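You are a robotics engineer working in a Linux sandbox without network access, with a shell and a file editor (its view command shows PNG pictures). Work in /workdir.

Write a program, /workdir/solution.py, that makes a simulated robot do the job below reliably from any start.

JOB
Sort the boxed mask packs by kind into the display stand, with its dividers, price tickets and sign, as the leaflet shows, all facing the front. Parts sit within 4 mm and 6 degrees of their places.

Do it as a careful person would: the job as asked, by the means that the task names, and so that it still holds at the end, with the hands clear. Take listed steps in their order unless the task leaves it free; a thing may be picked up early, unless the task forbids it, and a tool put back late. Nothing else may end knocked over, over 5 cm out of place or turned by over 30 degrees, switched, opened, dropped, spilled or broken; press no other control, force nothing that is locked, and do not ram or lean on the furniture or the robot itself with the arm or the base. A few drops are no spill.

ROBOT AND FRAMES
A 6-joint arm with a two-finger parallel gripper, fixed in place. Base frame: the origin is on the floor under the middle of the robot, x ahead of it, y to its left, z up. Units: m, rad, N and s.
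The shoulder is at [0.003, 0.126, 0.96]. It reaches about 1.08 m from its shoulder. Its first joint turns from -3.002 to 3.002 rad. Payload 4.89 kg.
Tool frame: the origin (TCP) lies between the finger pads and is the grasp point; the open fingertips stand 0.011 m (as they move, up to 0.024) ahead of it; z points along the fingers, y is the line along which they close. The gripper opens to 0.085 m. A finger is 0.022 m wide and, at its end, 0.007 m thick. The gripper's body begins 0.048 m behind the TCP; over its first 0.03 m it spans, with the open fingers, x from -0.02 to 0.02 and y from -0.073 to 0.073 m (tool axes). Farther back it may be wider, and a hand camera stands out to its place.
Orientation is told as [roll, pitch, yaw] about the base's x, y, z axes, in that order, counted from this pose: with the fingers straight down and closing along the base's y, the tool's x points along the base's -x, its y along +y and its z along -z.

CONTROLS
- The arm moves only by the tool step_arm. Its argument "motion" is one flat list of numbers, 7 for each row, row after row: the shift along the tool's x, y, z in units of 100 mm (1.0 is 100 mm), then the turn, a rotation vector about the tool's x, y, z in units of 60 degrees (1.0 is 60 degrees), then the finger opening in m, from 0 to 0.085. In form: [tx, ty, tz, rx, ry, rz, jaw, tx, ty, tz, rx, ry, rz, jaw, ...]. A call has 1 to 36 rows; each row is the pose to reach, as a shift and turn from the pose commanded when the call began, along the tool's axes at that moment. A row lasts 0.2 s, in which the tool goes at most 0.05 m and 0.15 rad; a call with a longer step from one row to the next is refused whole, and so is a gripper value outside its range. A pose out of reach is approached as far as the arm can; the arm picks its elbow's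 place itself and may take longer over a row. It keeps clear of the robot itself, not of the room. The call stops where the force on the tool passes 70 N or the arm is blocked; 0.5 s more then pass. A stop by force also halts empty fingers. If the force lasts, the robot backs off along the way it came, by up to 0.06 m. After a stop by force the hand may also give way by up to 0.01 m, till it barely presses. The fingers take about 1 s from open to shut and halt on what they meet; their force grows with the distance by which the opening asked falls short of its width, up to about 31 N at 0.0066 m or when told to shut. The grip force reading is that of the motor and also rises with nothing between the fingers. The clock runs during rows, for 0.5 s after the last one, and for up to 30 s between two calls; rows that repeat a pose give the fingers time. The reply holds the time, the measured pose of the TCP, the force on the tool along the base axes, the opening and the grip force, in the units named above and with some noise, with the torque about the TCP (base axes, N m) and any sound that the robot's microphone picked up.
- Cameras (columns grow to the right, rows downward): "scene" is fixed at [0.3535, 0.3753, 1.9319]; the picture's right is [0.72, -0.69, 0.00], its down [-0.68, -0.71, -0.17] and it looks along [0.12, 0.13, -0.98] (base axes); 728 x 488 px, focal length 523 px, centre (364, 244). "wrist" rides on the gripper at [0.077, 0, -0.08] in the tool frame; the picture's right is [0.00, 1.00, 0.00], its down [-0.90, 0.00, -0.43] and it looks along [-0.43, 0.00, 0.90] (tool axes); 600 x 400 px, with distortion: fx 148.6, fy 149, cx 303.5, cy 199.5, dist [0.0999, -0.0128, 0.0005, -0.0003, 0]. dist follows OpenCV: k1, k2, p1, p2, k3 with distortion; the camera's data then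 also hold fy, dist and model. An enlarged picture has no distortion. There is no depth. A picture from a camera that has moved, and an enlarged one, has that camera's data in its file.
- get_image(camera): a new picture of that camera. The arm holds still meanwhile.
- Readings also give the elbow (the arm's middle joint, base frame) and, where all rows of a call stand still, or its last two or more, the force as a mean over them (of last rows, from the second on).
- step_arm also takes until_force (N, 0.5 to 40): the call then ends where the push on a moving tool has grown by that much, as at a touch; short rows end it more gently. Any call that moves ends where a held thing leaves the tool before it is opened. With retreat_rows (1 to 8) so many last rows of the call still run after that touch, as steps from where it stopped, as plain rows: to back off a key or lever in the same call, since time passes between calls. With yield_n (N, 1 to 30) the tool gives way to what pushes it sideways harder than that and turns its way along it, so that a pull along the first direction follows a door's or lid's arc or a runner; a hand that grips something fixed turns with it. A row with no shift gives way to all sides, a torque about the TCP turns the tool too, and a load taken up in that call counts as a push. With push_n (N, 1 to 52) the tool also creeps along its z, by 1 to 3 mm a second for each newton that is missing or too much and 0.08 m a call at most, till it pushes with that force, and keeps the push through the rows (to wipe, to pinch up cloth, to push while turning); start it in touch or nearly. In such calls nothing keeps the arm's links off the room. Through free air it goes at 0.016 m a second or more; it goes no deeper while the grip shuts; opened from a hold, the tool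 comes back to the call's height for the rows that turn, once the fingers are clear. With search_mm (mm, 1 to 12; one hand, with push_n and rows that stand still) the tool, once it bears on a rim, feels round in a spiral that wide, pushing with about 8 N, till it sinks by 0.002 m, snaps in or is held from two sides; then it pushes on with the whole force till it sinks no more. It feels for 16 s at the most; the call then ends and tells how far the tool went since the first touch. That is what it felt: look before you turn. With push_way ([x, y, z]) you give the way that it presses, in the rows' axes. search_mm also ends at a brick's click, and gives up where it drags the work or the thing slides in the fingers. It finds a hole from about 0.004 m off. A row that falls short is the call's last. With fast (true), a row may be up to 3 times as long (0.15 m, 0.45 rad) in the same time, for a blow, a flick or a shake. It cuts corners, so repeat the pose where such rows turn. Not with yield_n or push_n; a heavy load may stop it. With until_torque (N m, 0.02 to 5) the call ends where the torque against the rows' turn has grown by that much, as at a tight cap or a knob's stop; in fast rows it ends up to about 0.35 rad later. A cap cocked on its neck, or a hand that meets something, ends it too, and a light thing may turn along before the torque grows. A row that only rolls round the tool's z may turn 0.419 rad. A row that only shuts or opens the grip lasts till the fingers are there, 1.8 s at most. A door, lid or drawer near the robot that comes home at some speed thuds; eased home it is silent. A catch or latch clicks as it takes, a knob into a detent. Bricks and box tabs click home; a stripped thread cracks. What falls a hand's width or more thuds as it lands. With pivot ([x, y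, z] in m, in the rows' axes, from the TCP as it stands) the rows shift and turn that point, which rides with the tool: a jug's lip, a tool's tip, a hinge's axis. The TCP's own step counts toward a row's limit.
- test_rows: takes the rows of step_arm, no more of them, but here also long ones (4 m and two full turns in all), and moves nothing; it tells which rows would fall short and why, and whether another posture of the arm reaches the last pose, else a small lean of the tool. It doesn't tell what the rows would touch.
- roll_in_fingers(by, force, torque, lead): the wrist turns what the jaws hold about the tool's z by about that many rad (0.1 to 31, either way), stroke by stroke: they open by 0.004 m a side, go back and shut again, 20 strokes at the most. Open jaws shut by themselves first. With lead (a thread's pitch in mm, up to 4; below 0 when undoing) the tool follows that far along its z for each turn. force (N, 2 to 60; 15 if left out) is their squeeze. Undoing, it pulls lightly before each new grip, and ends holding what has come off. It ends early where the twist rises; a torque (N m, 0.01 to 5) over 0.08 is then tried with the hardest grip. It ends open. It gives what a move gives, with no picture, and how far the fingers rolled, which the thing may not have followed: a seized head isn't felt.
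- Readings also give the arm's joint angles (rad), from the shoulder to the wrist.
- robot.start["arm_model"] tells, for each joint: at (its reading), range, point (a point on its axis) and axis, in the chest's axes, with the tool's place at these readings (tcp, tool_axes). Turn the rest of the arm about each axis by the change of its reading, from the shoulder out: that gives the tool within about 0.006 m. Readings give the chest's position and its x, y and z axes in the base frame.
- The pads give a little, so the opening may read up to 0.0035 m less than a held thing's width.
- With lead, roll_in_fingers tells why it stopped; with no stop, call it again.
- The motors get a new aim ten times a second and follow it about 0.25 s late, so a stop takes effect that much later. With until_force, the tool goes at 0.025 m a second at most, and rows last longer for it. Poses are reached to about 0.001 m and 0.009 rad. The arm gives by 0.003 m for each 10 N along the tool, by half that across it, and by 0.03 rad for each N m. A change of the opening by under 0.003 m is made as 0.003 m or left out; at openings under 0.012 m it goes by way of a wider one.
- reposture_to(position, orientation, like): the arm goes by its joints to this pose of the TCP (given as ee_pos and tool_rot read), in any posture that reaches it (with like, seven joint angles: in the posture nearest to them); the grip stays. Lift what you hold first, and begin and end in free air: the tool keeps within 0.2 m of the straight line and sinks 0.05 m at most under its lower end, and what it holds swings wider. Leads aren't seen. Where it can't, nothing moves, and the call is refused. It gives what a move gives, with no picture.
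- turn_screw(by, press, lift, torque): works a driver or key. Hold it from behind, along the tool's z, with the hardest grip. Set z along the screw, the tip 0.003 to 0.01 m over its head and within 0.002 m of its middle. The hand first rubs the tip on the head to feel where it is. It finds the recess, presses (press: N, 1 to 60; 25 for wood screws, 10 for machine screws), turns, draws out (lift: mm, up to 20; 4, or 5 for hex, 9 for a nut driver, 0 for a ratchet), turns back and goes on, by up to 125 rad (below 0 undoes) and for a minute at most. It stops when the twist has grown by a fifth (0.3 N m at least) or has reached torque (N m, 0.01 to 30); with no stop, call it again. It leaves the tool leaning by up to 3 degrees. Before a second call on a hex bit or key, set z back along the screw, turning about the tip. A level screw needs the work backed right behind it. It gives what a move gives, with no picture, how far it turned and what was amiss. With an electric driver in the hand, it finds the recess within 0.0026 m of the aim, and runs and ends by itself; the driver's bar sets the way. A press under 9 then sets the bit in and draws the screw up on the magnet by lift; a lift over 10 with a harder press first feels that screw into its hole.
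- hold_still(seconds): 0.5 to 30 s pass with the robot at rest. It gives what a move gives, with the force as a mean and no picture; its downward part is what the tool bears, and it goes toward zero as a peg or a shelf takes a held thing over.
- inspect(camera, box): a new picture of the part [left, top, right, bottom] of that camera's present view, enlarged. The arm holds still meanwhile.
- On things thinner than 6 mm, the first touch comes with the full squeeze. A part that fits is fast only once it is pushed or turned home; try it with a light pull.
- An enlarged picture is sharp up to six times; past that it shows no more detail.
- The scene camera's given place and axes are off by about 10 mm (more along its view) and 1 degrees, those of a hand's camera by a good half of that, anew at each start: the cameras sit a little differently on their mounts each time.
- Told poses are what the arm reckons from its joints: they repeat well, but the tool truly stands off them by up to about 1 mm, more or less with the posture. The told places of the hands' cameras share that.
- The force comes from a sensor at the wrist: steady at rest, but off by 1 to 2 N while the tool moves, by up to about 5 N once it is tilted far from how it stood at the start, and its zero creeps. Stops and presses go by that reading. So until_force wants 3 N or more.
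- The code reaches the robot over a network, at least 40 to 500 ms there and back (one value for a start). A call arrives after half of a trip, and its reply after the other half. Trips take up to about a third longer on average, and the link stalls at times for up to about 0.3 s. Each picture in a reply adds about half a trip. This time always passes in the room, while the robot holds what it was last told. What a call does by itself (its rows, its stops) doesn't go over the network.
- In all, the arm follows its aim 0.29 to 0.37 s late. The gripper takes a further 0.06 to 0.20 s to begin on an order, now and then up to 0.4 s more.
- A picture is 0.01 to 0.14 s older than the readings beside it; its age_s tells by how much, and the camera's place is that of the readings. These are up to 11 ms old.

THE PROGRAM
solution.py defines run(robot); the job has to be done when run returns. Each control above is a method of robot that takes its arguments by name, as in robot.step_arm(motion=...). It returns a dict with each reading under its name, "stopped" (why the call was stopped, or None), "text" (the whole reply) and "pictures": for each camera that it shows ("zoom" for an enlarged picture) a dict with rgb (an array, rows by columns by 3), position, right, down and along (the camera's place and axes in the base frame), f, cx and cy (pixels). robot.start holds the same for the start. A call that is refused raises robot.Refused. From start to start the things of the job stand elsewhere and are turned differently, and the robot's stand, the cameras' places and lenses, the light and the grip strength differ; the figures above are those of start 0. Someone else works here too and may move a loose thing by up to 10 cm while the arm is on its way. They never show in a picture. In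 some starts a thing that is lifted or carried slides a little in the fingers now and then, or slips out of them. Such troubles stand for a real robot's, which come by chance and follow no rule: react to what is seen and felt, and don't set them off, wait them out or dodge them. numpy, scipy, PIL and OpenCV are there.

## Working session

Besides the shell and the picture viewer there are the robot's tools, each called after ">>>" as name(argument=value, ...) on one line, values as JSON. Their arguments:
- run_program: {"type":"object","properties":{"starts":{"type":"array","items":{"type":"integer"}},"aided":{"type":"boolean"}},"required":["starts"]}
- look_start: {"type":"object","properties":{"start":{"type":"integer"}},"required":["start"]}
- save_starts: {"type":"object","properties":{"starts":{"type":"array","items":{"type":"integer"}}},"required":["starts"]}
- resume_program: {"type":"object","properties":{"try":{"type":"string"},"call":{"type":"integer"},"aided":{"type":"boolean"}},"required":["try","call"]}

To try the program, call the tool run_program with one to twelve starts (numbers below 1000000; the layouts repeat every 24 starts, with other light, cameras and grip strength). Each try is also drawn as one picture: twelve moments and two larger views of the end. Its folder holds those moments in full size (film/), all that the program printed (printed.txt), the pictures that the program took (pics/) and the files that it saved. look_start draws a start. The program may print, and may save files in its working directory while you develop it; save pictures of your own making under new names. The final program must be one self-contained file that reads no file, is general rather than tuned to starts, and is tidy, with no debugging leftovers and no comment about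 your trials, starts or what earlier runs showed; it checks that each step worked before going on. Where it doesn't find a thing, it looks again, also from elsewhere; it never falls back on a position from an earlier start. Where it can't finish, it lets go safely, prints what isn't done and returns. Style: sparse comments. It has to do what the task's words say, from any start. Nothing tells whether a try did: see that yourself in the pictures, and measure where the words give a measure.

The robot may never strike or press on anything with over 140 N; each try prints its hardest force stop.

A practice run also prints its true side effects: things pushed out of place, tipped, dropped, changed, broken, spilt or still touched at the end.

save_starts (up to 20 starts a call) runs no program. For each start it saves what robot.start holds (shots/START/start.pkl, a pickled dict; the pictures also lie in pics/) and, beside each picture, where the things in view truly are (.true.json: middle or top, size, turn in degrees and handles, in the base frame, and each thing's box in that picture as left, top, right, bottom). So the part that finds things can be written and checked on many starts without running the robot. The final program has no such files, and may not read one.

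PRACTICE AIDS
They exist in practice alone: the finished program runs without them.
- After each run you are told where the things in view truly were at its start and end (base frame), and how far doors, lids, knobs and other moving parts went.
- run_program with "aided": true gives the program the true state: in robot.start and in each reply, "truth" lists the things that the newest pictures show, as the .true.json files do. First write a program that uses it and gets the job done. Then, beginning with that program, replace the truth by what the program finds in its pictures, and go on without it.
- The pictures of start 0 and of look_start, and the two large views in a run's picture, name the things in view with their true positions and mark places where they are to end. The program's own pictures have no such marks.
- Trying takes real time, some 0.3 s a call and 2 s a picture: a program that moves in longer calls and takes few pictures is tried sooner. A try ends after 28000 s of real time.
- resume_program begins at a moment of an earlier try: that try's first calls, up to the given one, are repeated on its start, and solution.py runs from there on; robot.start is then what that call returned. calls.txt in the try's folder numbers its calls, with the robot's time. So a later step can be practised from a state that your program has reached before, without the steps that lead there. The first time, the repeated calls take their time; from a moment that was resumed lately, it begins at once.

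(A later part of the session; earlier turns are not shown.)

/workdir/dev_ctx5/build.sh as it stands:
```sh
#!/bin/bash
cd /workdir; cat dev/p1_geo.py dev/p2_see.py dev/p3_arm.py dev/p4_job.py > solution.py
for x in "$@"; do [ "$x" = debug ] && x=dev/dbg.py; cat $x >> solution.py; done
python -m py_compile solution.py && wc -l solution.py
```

```bash
cd /workdir; awk '/=== ticket pale/{f=1} f' runs/025_start112/dbg.txt | grep -v "align ticket.*f=3[0-9][0-9]\]\|   colour" | cut -c1-165 | head -90
```

```text
=== ticket pale stand [ 51. -81.  14.] grasp [ 0.    0.22 -0.98] -0.0
   [v112 align rack2 f=323] 0.88 d=-0.1 0.7 0.2 0.3 -0.0 -0.1
grip 0.056
   <call 354 t=710.5 F=[0.0, -0.2, 0.9] heard: thud | stopped in row 10: the held thing left the tool; the commanded pose is now the measured one
a ticket slipped out of the fingers
   [v116 align rack2 f=386] 0.94 d=-0.6 -0.3 0.5 0.3 0.0 0.1
   found 0.94 None [134. -79.   1.   4. 125. 125.]  TRUE-EST -2.2 -0.5 0.0 -169.6 tilt 90/89.8
LOST white price ticket stand frame [  74. -307.    1.] from drop [ -8. -40.   1.] yaw -17 tilt 90
   print 1.0 [0.001 0.23  0.09 ]
=== ticket pale tray [ 0.  5. 43.] grasp [ 0.  1. -0.] -0.0
   [v117 align ticket23 f=509] 0.84 d=0.1 -0.1 0.1 -0.1 0.3 0.2 TRUE-EST 2.0 0.6 0.0 -47.1 tilt 90/89.9
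   print -1.0 [0.004 0.377 0.133]
   <call 365 t=754.9 F=[0.0, 0.2, 1.4] stopped in row 6: the force on the tool changed by as much as was asked; the commanded pose now lies on the row's line, as far
grip 0.056
   print slide [0. 0. 0. 0. 0. 0.] 0.7  TRUE-EST -1.9 -0.1 -0.1 32.8 tilt 90/89.7
   [v120 align tray3 f=262] 0.94 d=-0.3 -0.4 0.3 -0.1 0.0 -0.1
   <call 374 t=774.9 F=[0.3, -0.2, 2.0] stopped in row 14: the force on the tool changed by as much as was asked; the commanded pose now lies on the row's line, as f
   mouth -1
seated [ 0.3  0.7  0.2  0.1 -0.1  0. ]  TRUE-EST -1.6 -0.0 0.6 -0.3 tilt 90/89.8
   [v121 align tray3 f=414] 0.95 d=0.4 -0.1 0.3 0.0 -0.0 0.0
   [v121 align ticket23 f=414] 0.93 d=0.8 -1.3 0.6 -0.8 -0.0 0.0 TRUE-EST -1.7 1.7 0.0 -176.0 tilt 90/90.8
   print -1.0 [0.005 0.32  0.132]
=== ticket pale rack [-135.  -38.    7.] grasp [ 0.    0.56 -0.83] -0.0
   [v122 align tray3 f=237] 0.99 d=0.2 -0.3 -0.6 0.0 0.1 0.1
   [v122 align ticket23 f=237] 1.00 d=0.1 0.2 0.2 0.4 -0.2 -0.0 TRUE-EST -1.5 0.7 -0.5 167.9 tilt 90/90.4
   print -1.0 [0.002 0.331 0.134]
grip 0.056
   HELD t=798.9 w=0.056 z=0.217  TRUE-EST 1.7 1.8 -3.7 0.4 tilt 14/14.2
   HELD t=800.6 w=0.056 z=0.212  TRUE-EST 1.4 1.4 -3.4 -0.1 tilt 3/0.6
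   print slide [ 1.5 -0.   2.8  0.  -3.8  0. ] 0.98  TRUE-EST 1.3 1.3 -3.1 -0.1 tilt 3/0.5
   [v125 align rack2 f=362] 0.84 d=0.3 -0.8 -0.3 0.6 0.2 -0.0
   HELD t=804.2 w=0.056 z=0.041  TRUE-EST 1.9 2.0 -7.4 0.9 tilt 3/0.8
   <call 389 t=807.0 F=[0.4, -0.8, 3.9] stopped in row 11: the force on the tool changed by as much as was asked; the commanded pose now lies on the row's line, as f
   HELD t=807.0 w=0.056 z=0.024  TRUE-EST 1.4 1.8 -7.1 0.4 tilt 3/0.9
   probe 0 7.4
   HELD t=808.1 w=0.056 z=0.028  TRUE-EST 1.6 1.9 -6.8 0.4 tilt 3/0.9
   <call 391 t=809.9 F=[0.5, -0.6, 3.4] stopped in row 6: the force on the tool changed by as much as was asked; the commanded pose now lies on the row's line, as fa
   HELD t=809.9 w=0.056 z=0.024  TRUE-EST 1.4 1.6 -7.1 0.9 tilt 2/0.5
   probe 1.2 7.4
   HELD t=811.0 w=0.056 z=0.028  TRUE-EST 1.3 1.8 -7.1 0.9 tilt 2/0.5
   <call 393 t=812.8 F=[0.4, -0.3, 2.2] stopped in row 6: the force on the tool changed by as much as was asked; the commanded pose now lies on the row's line, as fa
   HELD t=812.8 w=0.056 z=0.024  TRUE-EST 1.8 2.1 -6.8 -0.0 tilt 2/0.5
   probe -1.2 7.0
   HELD t=813.9 w=0.056 z=0.028  TRUE-EST 1.5 2.1 -6.7 1.0 tilt 2/0.5
   <call 395 t=815.9 F=[0.5, -0.7, 3.6] stopped in row 7: the force on the tool changed by as much as was asked; the commanded pose now lies on the row's line, as fa
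   HELD t=815.9 w=0.056 z=0.024  TRUE-EST 1.6 1.5 -7.0 1.0 tilt 2/0.5
   probe 2.4 7.3
   HELD t=817.0 w=0.056 z=0.028  TRUE-EST 1.8 1.5 -6.5 1.0 tilt 2/0.5
   <call 397 t=819.8 F=[0.7, -0.7, 3.1] stopped in row 11: the force on the tool changed by as much as was asked; the commanded pose now lies on the row's line, as f
   HELD t=819.8 w=0.056 z=0.014  TRUE-EST 1.7 2.0 -7.0 0.5 tilt 2/0.9
   probe -2.4 -2.7
   HELD t=821.0 w=0.056 z=0.018  TRUE-EST 1.4 2.0 -7.0 0.5 tilt 2/0.9
   mouth 1
seated [ 0.  -1.8 11.3  0.3 -0.1 -0.4]  TRUE-EST 1.4 2.0 -7.0 0.5 tilt 2/0.9
   HELD t=823.7 w=0.056 z=0.210  TRUE-EST 2.2 1.8 -7.2 1.0 tilt 2/0.7
   print slide [ 3.5 -0.   6.   0.  -2.4  0. ] 0.98  TRUE-EST 1.9 1.7 -7.4 1.0 tilt 2/0.8
   [v127 align rack2 f=359] 0.86 d=0.1 -0.0 -0.3 0.5 0.2 -0.1
   HELD t=827.2 w=0.056 z=0.042  TRUE-EST 1.1 1.8 -7.1 0.0 tilt 2/0.6
   <call 403 t=830.1 F=[0.4, -0.4, 3.2] stopped in row 11: the force on the tool changed by as much as was asked; the commanded pose now lies on the row's line, as f
   HELD t=830.1 w=0.056 z=0.024  TRUE-EST 0.5 1.6 -7.0 0.6 tilt 2/0.9
   probe 0 7.2
   HELD t=831.2 w=0.056 z=0.027  TRUE-EST 0.7 1.7 -7.4 0.6 tilt 1/0.6
   <call 405 t=833.0 F=[0.4, -0.7, 3.4] stopped in row 6: the force on the tool changed by as much as was asked; the commanded pose now lies on the row's line, as fa
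   HELD t=833.0 w=0.056 z=0.024  TRUE-EST 1.0 1.3 -7.2 0.0 tilt 2/0.9
   probe 1.2 7.4
   HELD t=834.2 w=0.056 z=0.028  TRUE-EST 1.0 1.5 -7.6 0.0 tilt 1/0.3
   <call 407 t=836.7 F=[0.7, -1.1, 4.0] stopped in row 10: the force on the tool changed by as much as was asked; the commanded pose now lies on the row's line, as f
   HELD t=836.7 w=0.056 z=0.014  TRUE-EST 0.9 1.7 -7.1 0.1 tilt 2/1.2
   probe -1.2 -2.7
   HELD t=837.8 w=0.056 z=0.018  TRUE-EST 0.9 1.8 -6.9 0.1 tilt 2/1.2
   <call 409 t=839.8 F=[0.3, -0.7, 3.1] stopped in row 7: the force on the tool changed by as much as was asked; the commanded pose now lies on the row's line, as fa
   HELD t=839.8 w=0.056 z=0.014  TRUE-EST 1.2 1.8 -7.1 0.2 tilt 1/0.9
   probe 2.4 -2.7
   HELD t=840.9 w=0.056 z=0.018  TRUE-EST 1.0 1.7 -7.0 0.2 tilt 1/0.8
   <call 411 t=842.9 F=[0.9, -0.4, 3.2] stopped in row 7: the force on the tool changed by as much as was asked; the commanded pose now lies on the row's line, as fa
   HELD t=842.9 w=0.056 z=0.014  TRUE-EST 1.2 1.3 -7.1 0.2 tilt 1/1.3
   probe -2.4 -2.7
   HELD t=844.0 w=0.056 z=0.018  TRUE-EST 1.2 1.2 -7.1 0.2 tilt 1/1.3
   mouth 1
seated [-0.5 -1.8 11.3  0.8 -0.  -0.1]  TRUE-EST 1.2 1.2 -7.1 0.2 tilt 1/1.3
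   HELD t=846.8 w=0.056 z=0.210  TRUE-EST 0.5 1.4 -7.3 0.3 tilt 0/0.3
   print slide [ 3.3 -0.   5.6  0.  -1.4  0. ] 0.98  TRUE-EST 0.7 1.6 -7.6 0.2 tilt 0/0.5
   [v129 align rack2 f=362] 0.84 d=-0.0 0.2 0.1 0.6 0.2 0.1
   HELD t=850.3 w=0.056 z=0.042  TRUE-EST 1.1 0.8 -10.4 1.2 tilt 1/0.7
   <call 417 t=853.0 F=[0.5, -0.7, 3.1] stopped in row 10: the force on the tool changed by as much as was asked; the commanded pose now lies on the row's line, as f
   HELD t=853.0 w=0.056 z=0.028  TRUE-EST 1.5 2.1 -10.9 0.8 tilt 0/1.1
   probe 0 10.7
   HELD t=854.1 w=0.056 z=0.031  TRUE-EST 1.3 0.8 -11.1 0.7 tilt 0/0.7
   <call 419 t=856.0 F=[0.3, -0.9, 3.3] stopped in row 6: the force on the tool changed by as much as was asked; the commanded pose now lies on the row's line, as fa
   HELD t=856.0 w=0.056 z=0.028  TRUE-EST 1.3 2.0 -10.6 1.3 tilt 1/1.1
```

```bash
cd /workdir; awk '/won.t go in/{f=1} f' runs/025_start112/dbg.txt | grep -v "align ticket.*f=3[0-9][0-9]\]\|   colour\|<call" | cut -c1-165 | head -60
```

```text
a ticket won't go in
   HELD t=922.6 w=0.056 z=0.212  TRUE-EST 2.2 -2.8 -8.7 1.7 tilt 13/0.7
   print slide [ 2.9 -0.   5.1  0.  11.4  0. ] 0.96  TRUE-EST 2.1 -2.1 -8.6 1.6 tilt 13/0.7
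   [v139 align rack2 f=360] 0.86 d=-0.3 0.1 0.4 0.8 0.4 0.1
   HELD t=926.0 w=0.056 z=0.041  TRUE-EST 0.9 -2.0 -9.2 1.7 tilt 13/0.7
   HELD t=928.6 w=0.056 z=0.026  TRUE-EST 1.7 -2.5 -8.5 1.6 tilt 14/1.3
   probe 0 9.5
   HELD t=929.7 w=0.056 z=0.030  TRUE-EST 1.8 -2.4 -8.7 1.6 tilt 14/1.3
   HELD t=931.5 w=0.056 z=0.025  TRUE-EST 1.3 -2.6 -8.0 1.3 tilt 16/1.0
   probe 1.2 8.9
   HELD t=932.6 w=0.056 z=0.029  TRUE-EST 1.3 -2.2 -7.9 1.3 tilt 16/1.0
   HELD t=935.3 w=0.056 z=0.008  TRUE-EST 1.5 -3.6 -8.8 1.7 tilt 17/0.6
   mouth -8
seated [ 0.1 -1.9  2.  -0.2 -0.3 -0.1]  TRUE-EST 1.5 -3.6 -8.8 1.7 tilt 17/0.6
   [v140 align rack2 f=598] 0.68 d=0.2 2.8 -0.0 0.1 -0.0 0.6
   [v140 align ticket23 f=598] 0.31 d=7.3 1.3 1.4 -0.4 0.2 0.2
a ticket is not where it was put
   [v143 align rack2 f=384] 0.94 d=-0.4 0.1 1.5 0.5 0.1 0.1
   found 0.95 None [134. -78.   1.  89.   0.   0.]  TRUE-EST 2.0 -0.6 0.0 3.5 tilt 90/89.5
LOST white price ticket stand frame [  79. -304.    1.] from drop [-13. -40.   1.] yaw -9 tilt 90
   print 1.0 [0.091 0.227 0.002]
=== ticket pale tray [ 0.  5. 43.] grasp [ 0.  1. -0.] -0.0
   [v144 align ticket23 f=509] 1.00 d=0.4 0.0 0.2 0.4 0.1 0.1 TRUE-EST 1.6 0.7 -0.2 -114.9 tilt 90/90.0
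   print -1.0 [0.003 0.376 0.139]
grip 0.056
   print slide [0. 0. 0. 0. 0. 0.] 0.62  TRUE-EST -1.7 -0.3 -0.1 90.2 tilt 90/90.0
   [v147 align tray3 f=262] 0.94 d=-0.6 0.5 0.2 -0.0 0.0 -0.1
   mouth 0
seated [-0.   0.1 -0.1 -0.1  0.3  0. ]  TRUE-EST -1.4 0.4 -0.5 -179.9 tilt 90/90.0
   [v148 align tray3 f=416] 0.96 d=0.1 -0.2 0.4 -0.1 -0.1 -0.0
   [v148 align ticket23 f=416] 0.93 d=0.2 -1.4 -0.0 -0.6 0.2 -0.3 TRUE-EST -1.5 2.0 -0.7 160.7 tilt 90/90.5
   print -1.0 [0.005 0.32  0.133]
=== ticket pale rack [-135.  -38.    7.] grasp [ 0.    0.56 -0.83] -0.0
   [v149 align tray3 f=237] 0.98 d=0.5 -0.2 -0.7 0.0 0.0 0.1
   [v149 align ticket23 f=237] 0.97 d=-0.0 0.2 0.1 0.2 0.1 -0.1 TRUE-EST -1.0 0.8 -1.1 140.0 tilt 90/90.4
   print -1.0 [0.001 0.329 0.129]
grip 0.056
   print slide [ 0.   0.   0.   0.  -0.2  0. ] 0.98  TRUE-EST 1.5 -0.2 -0.6 -0.2 tilt 0/0.5
   [v152 align rack2 f=360] 0.87 d=0.2 -0.7 -0.1 0.5 0.4 0.1
   mouth -10
seated [-0.1  1.1 -0.1  0.3  0.1  0. ]  TRUE-EST 1.7 -0.3 -0.2 -0.3 tilt 1/0.9
   [v153 align rack2 f=590] 0.83 d=0.2 -1.0 0.4 -0.1 -0.0 -0.2
   [v153 align ticket23 f=590] 0.93 d=-0.2 0.1 3.9 0.2 -0.2 -0.1 TRUE-EST 2.0 0.9 -4.2 0.0 tilt 0/0.2
   print -1.0 [  nan 0.371 0.08 ]
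there is no way to take hold of a ticket
=== ticket pink stand [153. -81.  14.] grasp [ 0.    0.22 -0.98] -0.0
   [v154 align rack2 f=270] 0.83 d=0.1 2.0 0.0 0.7 0.1 0.2
   [v154 align ticket21 f=270] 1.00 d=0.1 0.2 0.1 -0.4 0.0 -0.4 TRUE-EST 2.6 -0.8 0.4 0.1 tilt 0/0.4
grip 0.056
   print slide [0. 0. 0. 0. 0. 0.] 0.98  TRUE-EST 1.6 -0.7 -0.1 0.1 tilt 0/0.3
   [v157 align stand1 f=306] 0.87 d=0.0 0.9 0.9 0.2 -0.1 -0.2 TRUE-EST 2.7 -1.1 -0.9 0.4 tilt 0/0.3
   mouth -7
seated [ 0.3  0.2 -0.1  0.2 -0.1  0.2]  TRUE-EST 2.1 -1.1 0.3 0.2 tilt 0/0.5
   HELD t=1081.2 w=0.064 z=0.015  TRUE-EST 2.1 -1.0 -4.8 0.0 tilt 0/0.2
   [v158 align stand1 f=721] 0.90 d=0.3 -0.7 1.2 0.1 -0.2 -0.0 TRUE-EST 2.4 -0.6 -1.2 0.4 tilt 0/0.2
   [v158 align ticket21 f=721] 1.00 d=0.0 0.3 1.0 1.3 0.2 0.5 TRUE-EST 2.0 -0.2 -2.3 -0.1 tilt 0/1.4
   off [ 0.1 -0.2  1.   1.3  0.2  0.5]
   off [ 0.1 -0.2  1.   1.3  0.2  0.5]
there is no way to take hold of a ticket
=== sign sign stand [  0.  82. 164.] grasp [ 0.  0. -1.] -1.0
```

```bash
cd /workdir; cat dev/x_drop.py; awk '/=== ticket kids/{f=1} f' runs/025_start116/dbg.txt | grep -v "align ticket.*f=[23][0-9][0-9]\]\|   colour\|<call" | cut -c1-150 | head -75
```

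```text
_rng = np.random.default_rng(int(_time.time() * 1e6) % 1000003); _done = set(); _rise0, _ch0 = Job.rise, Job.check_hold
_P = dict(ticket=0.5, pack=0.0, divider=0.0, sign=0.0); _mode = {}
def _drop(self, part, T, why):
    a = self.arm; _done.add(part); a.move([pose(_rng.normal(0, 0.001, 3)) @ T @ pose(turn=(0, _rng.normal(0, 0.08), 0))])
    a.set_jaw(a.width + 0.012); self.lose(part); raise Trouble(f"DROPPED {part.paint} {why}")
def _rise(self):
    for part in self.group(self.arm.hand)[1:]:
        if part not in _mode: _mode[part] = _rng.choice(('lift', 'lift', 'fly', 'down')) if _rng.random() < _P[part.name] else None
        if _mode[part] == 'lift' and part not in _done:
            h = _rng.uniform(0.04, 0.18); self.arm.move([raised(self.arm.hand.T, h)]); _drop(self, part, self.arm.hand.T, f'lift{h:.2f}')
    _rise0(self)
def _check(self, part, goal):
    if _mode.get(part) == 'fly' and part not in _done:
        T = self.arm.hand.T; d = (goal[:3, 3] - part.T[:3, 3]) * (1, 1, 0) * _rng.uniform(0.1, 0.9); _drop(self, part, pose(d) @ T, 'fly')
    _ch0(self, part, goal)
    if _mode.get(part) == 'down' and part not in _done:
        h = _rng.uniform(0.04, 0.16); self.arm.move([raised(goal, h) @ inv(part.local)]); _drop(self, part, self.arm.hand.T, f'down{h:.2f}')
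Job.rise, Job.check_hold = _rise, _check
_run2 = run
def run(robot):
    _run2(robot); raise RuntimeError('stress build')
=== ticket kids stand [-51. -81.  14.] grasp [ 0.    0.22 -0.98] -0.0
   [v111 align rack2 f=325] 0.83 d=0.1 -0.0 -0.0 0.3 -0.0 -0.0
grip 0.0561
   print slide [ 0.6 -0.   4.   0.   0.   0. ] 0.94  TRUE-EST 0.4 -0.8 -3.3 0.4 tilt 0/0.5
   [v114 align stand1 f=305] 0.76 d=-0.1 0.6 0.3 0.2 -0.0 -0.1 TRUE-EST 0.1 -0.9 -0.3 -0.4 tilt 0/0.2
a ticket slipped out of the fingers
   [v117 align stand1 f=377] 0.78 d=-0.3 -0.1 0.4 0.1 -0.0 0.0 TRUE-EST 0.4 -0.9 -0.4 -0.5 tilt 0/0.1
   found 0.36 stand [-63.  83.  18.  10.   2.  -1.]  TRUE-EST 1.5 20.5 11.2 -0.2 tilt 48/10.1
LOST green price ticket stand frame [-51. -67.  33.] from drop [ 1. 13. 33.] yaw 0 tilt 48
a ticket is not to be seen
   [v120 align stand1 f=328] 0.85 d=-0.0 -0.1 0.6 0.0 0.0 0.1 TRUE-EST 0.3 -0.9 -0.6 -0.5 tilt 0/0.0
   found 0.05 stand [-69.  92.  25. -11.   1.  -1.]  TRUE-EST 7.9 7.7 9.8 -0.3 tilt 48/11.1
LOST green price ticket stand frame [-51. -67.  32.] from drop [ 1. 13. 33.] yaw -1 tilt 48
a ticket is not to be seen
   [v123 align stand1 f=280] 0.85 d=0.0 -0.4 0.7 -0.2 0.1 0.0 TRUE-EST 0.2 -0.8 -0.7 -0.5 tilt 0/0.2
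   found 0.93 None [-60. 103.  35. 124.  -0.  -0.]  TRUE-EST -0.5 -1.7 2.5 178.8 tilt 48/124.3
LOST green price ticket stand frame [-51. -67.  32.] from drop [ 1. 13. 33.] yaw -1 tilt 48
   print 1.0 [0.046 0.123 0.01 ]
   off [  0.7  15.3   3.  -55.6   0.1   0.4]
=== ticket kids tray [ 0.  5. 43.] grasp [ 0.    0.99 -0.14] -0.0
   [v124 align ticket20 f=419] 0.75 d=-0.1 -0.0 -1.4 0.3 -0.1 0.0 TRUE-EST -0.4 1.8 -1.2 -1.3 tilt 48/55.4
   print -1.0 [0.011 0.241 0.154]
grip 0.0561
   HELD t=852.7 w=0.0561 z=0.212  TRUE-EST 0.3 3.2 -2.2 -0.6 tilt 46/58.9
   HELD t=858.6 w=0.0561 z=0.217  TRUE-EST -0.9 3.5 0.1 109.0 tilt 78/91.1
   HELD t=860.1 w=0.0561 z=0.215  TRUE-EST 0.1 3.4 0.3 -132.4 tilt 77/90.2
   print slide [ 5.8 -0.  -4.1  0.  34.4  0. ] 0.34  TRUE-EST -0.1 3.3 0.2 -140.8 tilt 77/90.2
   [v127 align tray3 f=283] 0.92 d=-0.3 0.3 0.3 -0.0 -0.0 0.0
   HELD t=863.6 w=0.0561 z=0.072  TRUE-EST -0.2 3.5 0.7 -122.8 tilt 77/90.1
   HELD t=866.7 w=0.0561 z=0.049  TRUE-EST -0.3 2.6 -0.3 73.6 tilt 87/89.9
   mouth 5
seated [ 0.2 -4.9  0.7  0.1  0.1 -0.3]  TRUE-EST -0.3 2.6 -0.3 73.6 tilt 87/89.9
   HELD t=868.0 w=0.068 z=0.049  TRUE-EST -0.4 5.6 -0.3 73.6 tilt 90/89.9
   [v128 align tray3 f=478] 0.94 d=0.1 0.0 0.5 0.1 -0.1 -0.0
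   [v128 align ticket20 f=478] 1.00 d=0.4 1.8 0.5 -0.1 0.2 -0.2 TRUE-EST -0.5 -0.9 -0.1 146.7 tilt 90/90.1
   print -1.0 [0.01  0.134 0.08 ]
=== ticket kids tray [  0. -48.  43.] grasp [ 0.  1. -0.] -0.0
   [v129 align tray3 f=201] 0.94 d=-0.0 0.2 0.4 -0.0 -0.0 0.0
   print -1.0 [0.033 0.206 0.117]
grip 0.0561
   print slide [ 0.2 -0.   0.   0.  -0.2  0. ] 0.61  TRUE-EST 0.2 1.1 -2.8 -134.6 tilt 89/90.0
   [v132 align tray4 f=261] 0.83 d=0.2 0.5 0.6 0.1 0.0 0.0
   mouth 0
seated [ 0.5 -0.6  0.3 -0.1 -0.1 -0. ]  TRUE-EST 0.1 0.5 -2.8 -179.8 tilt 89/90.0
   [v133 align tray4 f=627] 0.89 d=0.1 -0.1 0.0 0.2 0.1 0.0
   [v133 align ticket20 f=627] 1.00 d=0.8 -1.8 -2.2 -1.4 -0.1 -0.1 TRUE-EST -0.3 1.6 -0.0 -178.6 tilt 90/91.2
   print -1.0 [0.01  0.223 0.136]
=== ticket kids tray [  0. -48.  43.] grasp [ 0.    0.89 -0.45] -0.0
   [v134 align tray4 f=221] 0.91 d=-0.0 0.5 0.0 -0.1 0.0 0.0
   print -1.0 [0.019 0.188 0.118]
grip 0.0561
   print slide [ 0.   0.   0.   0.  -0.2  0. ] 0.96  TRUE-EST -0.6 0.5 -1.7 -155.7 tilt 90/90.2
   [v137 align tray4 f=312] 0.92 d=-0.0 -0.5 -0.2 0.1 0.0 -0.0
   mouth 0
seated [ 0.1 -0.5  0.3 -0.1  0.1 -0.5]  TRUE-EST -0.2 0.6 -2.0 90.4 tilt 90/90.0
   [v138 align tray4 f=550] 1.00 d=-0.1 -0.0 -0.0 0.0 0.1 -0.0
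   [v138 align ticket20 f=550] 1.00 d=0.1 -2.0 -0.5 -1.7 0.2 0.1 TRUE-EST -0.2 1.8 -1.1 -173.5 tilt 90/91.7
   print -1.0 [0.011 0.212 0.132]
=== ticket kids tray [  0. -48.  43.] grasp [ 0.    0.89 -0.45] -0.0
   [v139 align tray4 f=219] 0.96 d=-0.1 0.3 -0.1 -0.0 0.0 0.0
   print -1.0 [0.021 0.185 0.118]
grip 0.0561
   print slide [0. 0. 0. 0. 0. 0.] 0.96  TRUE-EST 0.5 -0.0 -1.3 141.4 tilt 90/90.1
   [v142 align tray4 f=311] 0.92 d=0.0 -0.2 -0.1 -0.0 0.0 0.0
   mouth 0
seated [ 0.2  0.   0.6 -0.1  0.1 -0. ]  TRUE-EST 0.6 0.3 -1.8 -179.7 tilt 90/90.1
   [v143 align tray4 f=550] 0.99 d=0.1 -0.1 0.0 0.0 0.1 -0.0
   [v143 align ticket20 f=550] 0.98 d=0.5 -1.9 -0.3 -1.7 -0.1 0.3 TRUE-EST 0.2 1.7 -0.6 -164.9 tilt 90/91.6
   print -1.0 [0.011 0.214 0.133]
=== ticket kids tray [  0. -48.  43.] grasp [ 0.    0.89 -0.45] -0.0
   [v144 align tray4 f=219] 0.97 d=0.1 0.5 -0.0 -0.0 0.0 -0.0
   print -1.0 [0.019 0.185 0.117]
grip 0.0561
   print slide [ 0.   0.   0.   0.  -0.2  0. ] 0.97  TRUE-EST -0.1 0.2 -1.3 86.7 tilt 90/90.0
   [v147 align tray4 f=311] 0.91 d=-0.1 -0.1 0.1 0.0 -0.0 -0.0
```

```bash
cd /workdir; awk '/=== ticket kids/{f=1} f' runs/025_start116/dbg.txt | grep "===\|^a \|^the" | cut -c1-150 | head -30; cat dev/t_flat.py; cat dev/t_plan.py | head -40
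```

```text
=== ticket kids stand [-51. -81.  14.] grasp [ 0.    0.22 -0.98] -0.0
a ticket slipped out of the fingers
a ticket is not to be seen
a ticket is not to be seen
=== ticket kids tray [ 0.  5. 43.] grasp [ 0.    0.99 -0.14] -0.0
=== ticket kids tray [  0. -48.  43.] grasp [ 0.  1. -0.] -0.0
=== ticket kids tray [  0. -48.  43.] grasp [ 0.    0.89 -0.45] -0.0
=== ticket kids tray [  0. -48.  43.] grasp [ 0.    0.89 -0.45] -0.0
=== ticket kids tray [  0. -48.  43.] grasp [ 0.    0.89 -0.45] -0.0
=== ticket kids tray [  0. -48.  43.] grasp [ 0.    0.89 -0.45] -0.0
=== ticket kids tray [  0. -48.  43.] grasp [ 0.    0.89 -0.45] -0.0
=== ticket kids tray [ 0.  5. 43.] grasp [ 0.    0.89 -0.45] -0.0
=== ticket kids rack [-135.  -38.    7.] grasp [ 0.    0.43 -0.9 ] -0.0
=== ticket kids stand [-51. -81.  14.] grasp [ 0.    0.22 -0.98] -0.0
=== ticket pale stand [ 51. -81.  14.] grasp [ 0.    0.22 -0.98] -0.0
=== ticket pink stand [153. -81.  14.] grasp [ 0.    0.22 -0.98] -0.0
=== sign sign stand [  0.  82. 164.] grasp [-0.43  0.   -0.9 ] 0.9
import sys; a=sys.argv[1:]; sys.argv=['x']; sys.path.insert(0,'/workdir/dev')
from t_plan import *
def flat(x,y,z,yaw,up,slope=0): return spot(x,y,z+1.4,yaw*DEG)@pose(turn=(-up*90*DEG+slope*DEG,0,0))@spot(z=-22)
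for s in map(int,a):
    j=mk(s); seats={}
    for parts,seat in list(j.steps())[:16]:
        p=next(p for p in parts if p not in seats); seats[p]=seat; p.parent,p.local=j.stand,seat
    p=j.tickets[0]; seat=spot(-51,-81,10); o=f'{s}: '; t0=time.time()
    gap=(inv(j.rack.T)@j.stand.T)[1,3]*1000
    for name,T in [('rail up',j.rack.T@flat(-135,-3,24.8,0,1)),('rail down',j.rack.T@flat(-135,-3,24.8,180,-1)),('front down',j.rack.T@flat(-135,-80,0,10,-1)),('front up',j.rack.T@flat(-135,-80,0,-40,1)),('gap',j.stand.T@flat(-51,-116,0,5,-1)),('gap up',j.stand.T@flat(-51,-116,0,0,1)),('trough',j.rack.T@flat(-45,-14,18,0,1,50))]:
        p.parent,p.local=None,T; o+=f'{name}: {route(j,p,seat)} | '
    print(o,f'gap {gap:.0f} {time.time()-t0:.0f}s')
import pickle,time,sys
exec(''.join(open(f'/workdir/dev/{p}.py').read() for p in ('p1_geo','p2_see','p3_arm','p4_job')))
def dbg(*a): pass
L=pickle.load(open('dev/layouts.pkl','rb'))
def mk(s):
    class R: start=pickle.load(open(f'shots/{s}/start.pkl','rb'))
    j=Job(R)
    for h,(c,y) in zip(j.holders,L[s]): h.T=pose((c[0],c[1],TABLE),(0,0,y*DEG))
    for p,k in zip(j.packs+j.tickets,'kids cloth pale cloth kids cloth pink pale kids pink pale pink kids pink cloth pale'.split()): p.paint=k
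    for i in (3,7): j.packs[i].local=j.packs[i].local@spot(yaw=np.pi)
    return j
def route(j,p,seat):
    o=''
    for _ in range(4):
        m=j.next_move(p,seat,0) or j.next_move(p,seat,2)
        if m is None: return o+'!!'
        h,pl,g=m
        o+=(('L' if g[0,0]<0 else 'R')+'%d'%round(-np.arcsin(g[0,2])/0.15)+(lambda x:'@%d'%x if abs(x)>5 else '')(round(1000*(g@(0,0,0.005,1))[0]))) if p.name!='ticket' else ('F' if g[1,0]<0 or g[2,0]>0.9 else 'B')+'%d'%round(np.arctan2(g[1,2],-g[2,2])/DEG)+'d%d'%round(62.9-g[2,3]*1000)
        if h is j.stand: return o+('' if upright(pl) else '/%d'%round(np.arccos(pl[2,2])/DEG))
        o+='>'+h.name[0]+'>'; p.parent,p.local=h,pl
    return o+'??'
if __name__=='__main__':
  for s in map(int,sys.argv[1:]) if sys.argv[1:] else range(24):
    j=mk(s); o=f'{s}: '; t0=time.time(); seats={}
    for seat,parts in sum(j.steps(),[]):
        parts=sorted((p for p in parts if p not in seats),key=lambda part: (part.local[0, 0] > 0, -norm(part.T[:2, 3])))
        p=next((p for p in parts if j.next_move(p,seat,0)),parts[0]); seats[p]=seat
        r=route(j,p,seat)
        if r not in ('L0','R0'): o+=p.name[0]+(str(j.packs.index(p)) if p in j.packs else '')+r+' '
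        p.parent,p.local=j.stand,seat
    print(o,f'{time.time()-t0:.0f}s')
```

```bash
cd /workdir; grep -h "print slide" runs/02[135]_*/dbg.txt | sed -E 's/.*\] ([0-9.-]+).*/\1/' | sort -n | uniq -c | tr '\n' ';'; echo; grep -h "   print [-1]" runs/02[1235]_*/dbg.txt | head -70 | tr -s ' ' | tr '\n' ';'; grep -n "def lower" -A32 dev/p4_job.py
```

```text
      1 0.34;      1 0.61;      1 0.62;      1 0.7;      1 0.86;      2 0.93;      2 0.94;      8 0.95;     28 0.96;     29 0.97;     48 0.98;     15 0.99;
 print 1.0 [0.017 0.017 0.018]; print 1.0 [0.014 0.015 0.013]; print 1.0 [0.006 0.004 0.005]; print 1.0 [0.009 0.007 0.008]; print 1.0 [0.005 0.005 0.005]; print 1.0 [0.008 0.008 0.012]; print 1.0 [0.005 0.004 0.004]; print 1.0 [0.011 0.009 0.009]; print 1.0 [0.006 0.005 0.004]; print 1.0 [0.013 0.008 0.009]; print 1.0 [0.004 0.004 0.005]; print 1.0 [0.013 0.005 0.007]; print 1.0 [0.004 0.004 0.005]; print 1.0 [0.01 0.008 0.007]; print 1.0 [0.005 0.005 0.006]; print 1.0 [0.005 0.005 0.005]; print 1.0 [0.017 0.014 0.008]; print 1.0 [0.006 0.004 0.004]; print 1.0 [0.007 0.005 0.01 ]; print 1.0 [0.005 0.004 0.003]; print 1.0 [0.006 0.006 0.012]; print 1.0 [0.006 0.004 0.003]; print 1.0 [0.007 0.005 0.012]; print 1.0 [0.005 0.004 0.004]; print 1.0 [0.008 0.004 0.011]; print 1.0 [0.004 0.004 0.005]; print 1.0 [0.019 0.014 0.006]; print 1.0 [0.004 0.005 0.006]; print 1.0 [0.009 0.007 0.008]; print 1.0 [0.006 0.007 0.008]; print 1.0 [0.013 0.014 0.023]; print 1.0 [0.029 0.028 0.032]; print 1.0 [0.016 0.189 0.079]; print 1.0 [0.002 0.166 0.069]; print -1.0 [0.009 0.292 0.151]; print -1.0 [0.005 0.269 0.138]; print -1.0 [0.034 0.317 0.125]; print -1.0 [0.007 0.302 0.143]; print -1.0 [0.005 0.293 0.118]; print -1.0 [ nan 0.302 0.134]; print -1.0 [ nan 0.322 0.137]; print -1.0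 [ nan 0.34 0.166]; print 1.0 [0.152 0.145 0.378]; print 1.0 [0.088 0.202 0.007]; print -1.0 [0.012 0.229 0.164]; print -1.0 [0.007 0.184 0.118]; print -1.0 [0.016 0.249 0.145]; print -1.0 [0.007 0.17 0.114]; print -1.0 [0.03 0.222 0.121]; print -1.0 [0.01 0.169 0.112]; print -1.0 [0.01 0.165 0.103]; print -1.0 [ nan 0.245 0.143]; print -1.0 [ nan 0.235 0.139]; print -1.0 [ nan 0.224 0.125]; print 1.0 [0.009 0.005 0.005]; print 1.0 [0.01 0.007 0.008]; print 1.0 [0.005 0.004 0.007]; print 1.0 [0.004 0.009 0.008]; print 1.0 [ nan 0.005 0.004]; print -1.0 [ nan 0.352 0.144]; print -1.0 [ nan 0.037 0.027]; print 1.0 [ nan 0.134 0.095]; print 1.0 [0.005 0.005 0.005]; print 1.0 [0.007 0.007 0.006]; print 1.0 [0.008 0.008 0.011]; print 1.0 [0.001 0.23 0.09 ]; print -1.0 [0.004 0.377 0.133]; print -1.0 [0.005 0.32 0.132]; print -1.0 [0.002 0.331 0.134]; print 1.0 [0.091 0.227 0.002];427:    def lower(self, part, goal):
428-        """Lowers a held part, feeling its way; tells whether it is far enough down to be let go."""
429-        arm, mouth = self.arm, self.rim(part, goal, 0.007)
430-        flat = mouth < apply(goal, part.shape.corners)[:, 2].min() + 0.003
431-        end = raised(goal, -0.012 * flat) @ inv(part.local)
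432-        shaft = arm.shaft(end, self.outline(), self.rim(part, goal, (0.025, 0.007)) + 0.025)[::-1]
433-        self.go(arm.shaft(shaft[0], self.outline())[::-1])
434-        inside = arm.shaft(end, self.outline(), mouth - 0.012)[::-1]
435-        entry = [T for T in shaft if T[2, 3] > inside[0][2, 3]] + inside[:1]
436-        if part.shape is TICKET and not flat:
437-            for y in (0, 1.2, -1.2, 2.4, -2.4):
438-                aside = pose(goal[:3, 1] * y * MM)
439-                arrived = self.feel([aside @ T for T in entry], stride=0.003, until_force=10)
440-                if arrived or part.corners[:, 2].min() < mouth - 0.004:
441-                    break
442-                dbg("   probe", y, round(1000 * (part.corners[:, 2].min() - mouth), 1))
443-                entry = [raised(inside[0], arm.hand.T[2, 3] + 0.004 - inside[0][2, 3]), inside[0]]
444-                self.go([raised(arm.hand.T, 0.004)])
445-        else:
446-            # So light a push that a corner that catches can't turn the part in the fingers.
447-            self.feel(entry, stride=0.003, until_force=4)
448-        dbg("   mouth", round(1000 * (part.corners[:, 2].min() - mouth)))
449-        if len(inside) > 1 and part.corners[:, 2].min() < mouth - 0.006:
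450-            self.feel(inside, stride=0.004, until_force=8 if part.shape is PACK else 12)
451-        dbg("seated", np.round(twist(inv(goal) @ part.T) / np.repeat((MM, DEG), 3), 1), ftr(terr(part)))
452-        leaning = part is self.sign and not upright(goal)
453-        return flat or part.T[2, 3] - goal[2, 3] < (0.005 if leaning else DROP[part.name])
454-
455-    def straighten_sign(self):
456-        """Pushes a sign that leans in the post's mouth upright with the front finger, so that it sinks home."""
457-        arm = self.arm
458-        tips = apply(arm.hand.T, [(0, 0, fingertip(arm.width))])[0]
459-        aim = apply(inv(self.stand.T), tips) * (1, 0, 1) + (0, 0.0795 + arm.width / 2, 0)
```

```bash
cd /workdir; ls; wc -l dev/p*.py; cat dev/build.sh
```

```text
__pycache__
dev
dev_021
dev_022
dev_023
dev_ctx5
pics
runs
shots
solution.py
start0
tmp
  236 dev/p1_geo.py
  472 dev/p2_see.py
  159 dev/p3_arm.py
  598 dev/p4_job.py
   10 dev/pics.py
 1475 total
#!/bin/bash
cd /workdir; cat dev/p1_geo.py dev/p2_see.py dev/p3_arm.py dev/p4_job.py > solution.py
[ $# = 0 ] && sed -i -E '/^ *(dbg|report_lost)\(/d' solution.py
for x in "$@"; do [ "$x" = debug ] && x=dev/dbg.py; cat $x >> solution.py; done
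python -m py_compile solution.py && wc -l solution.py
```

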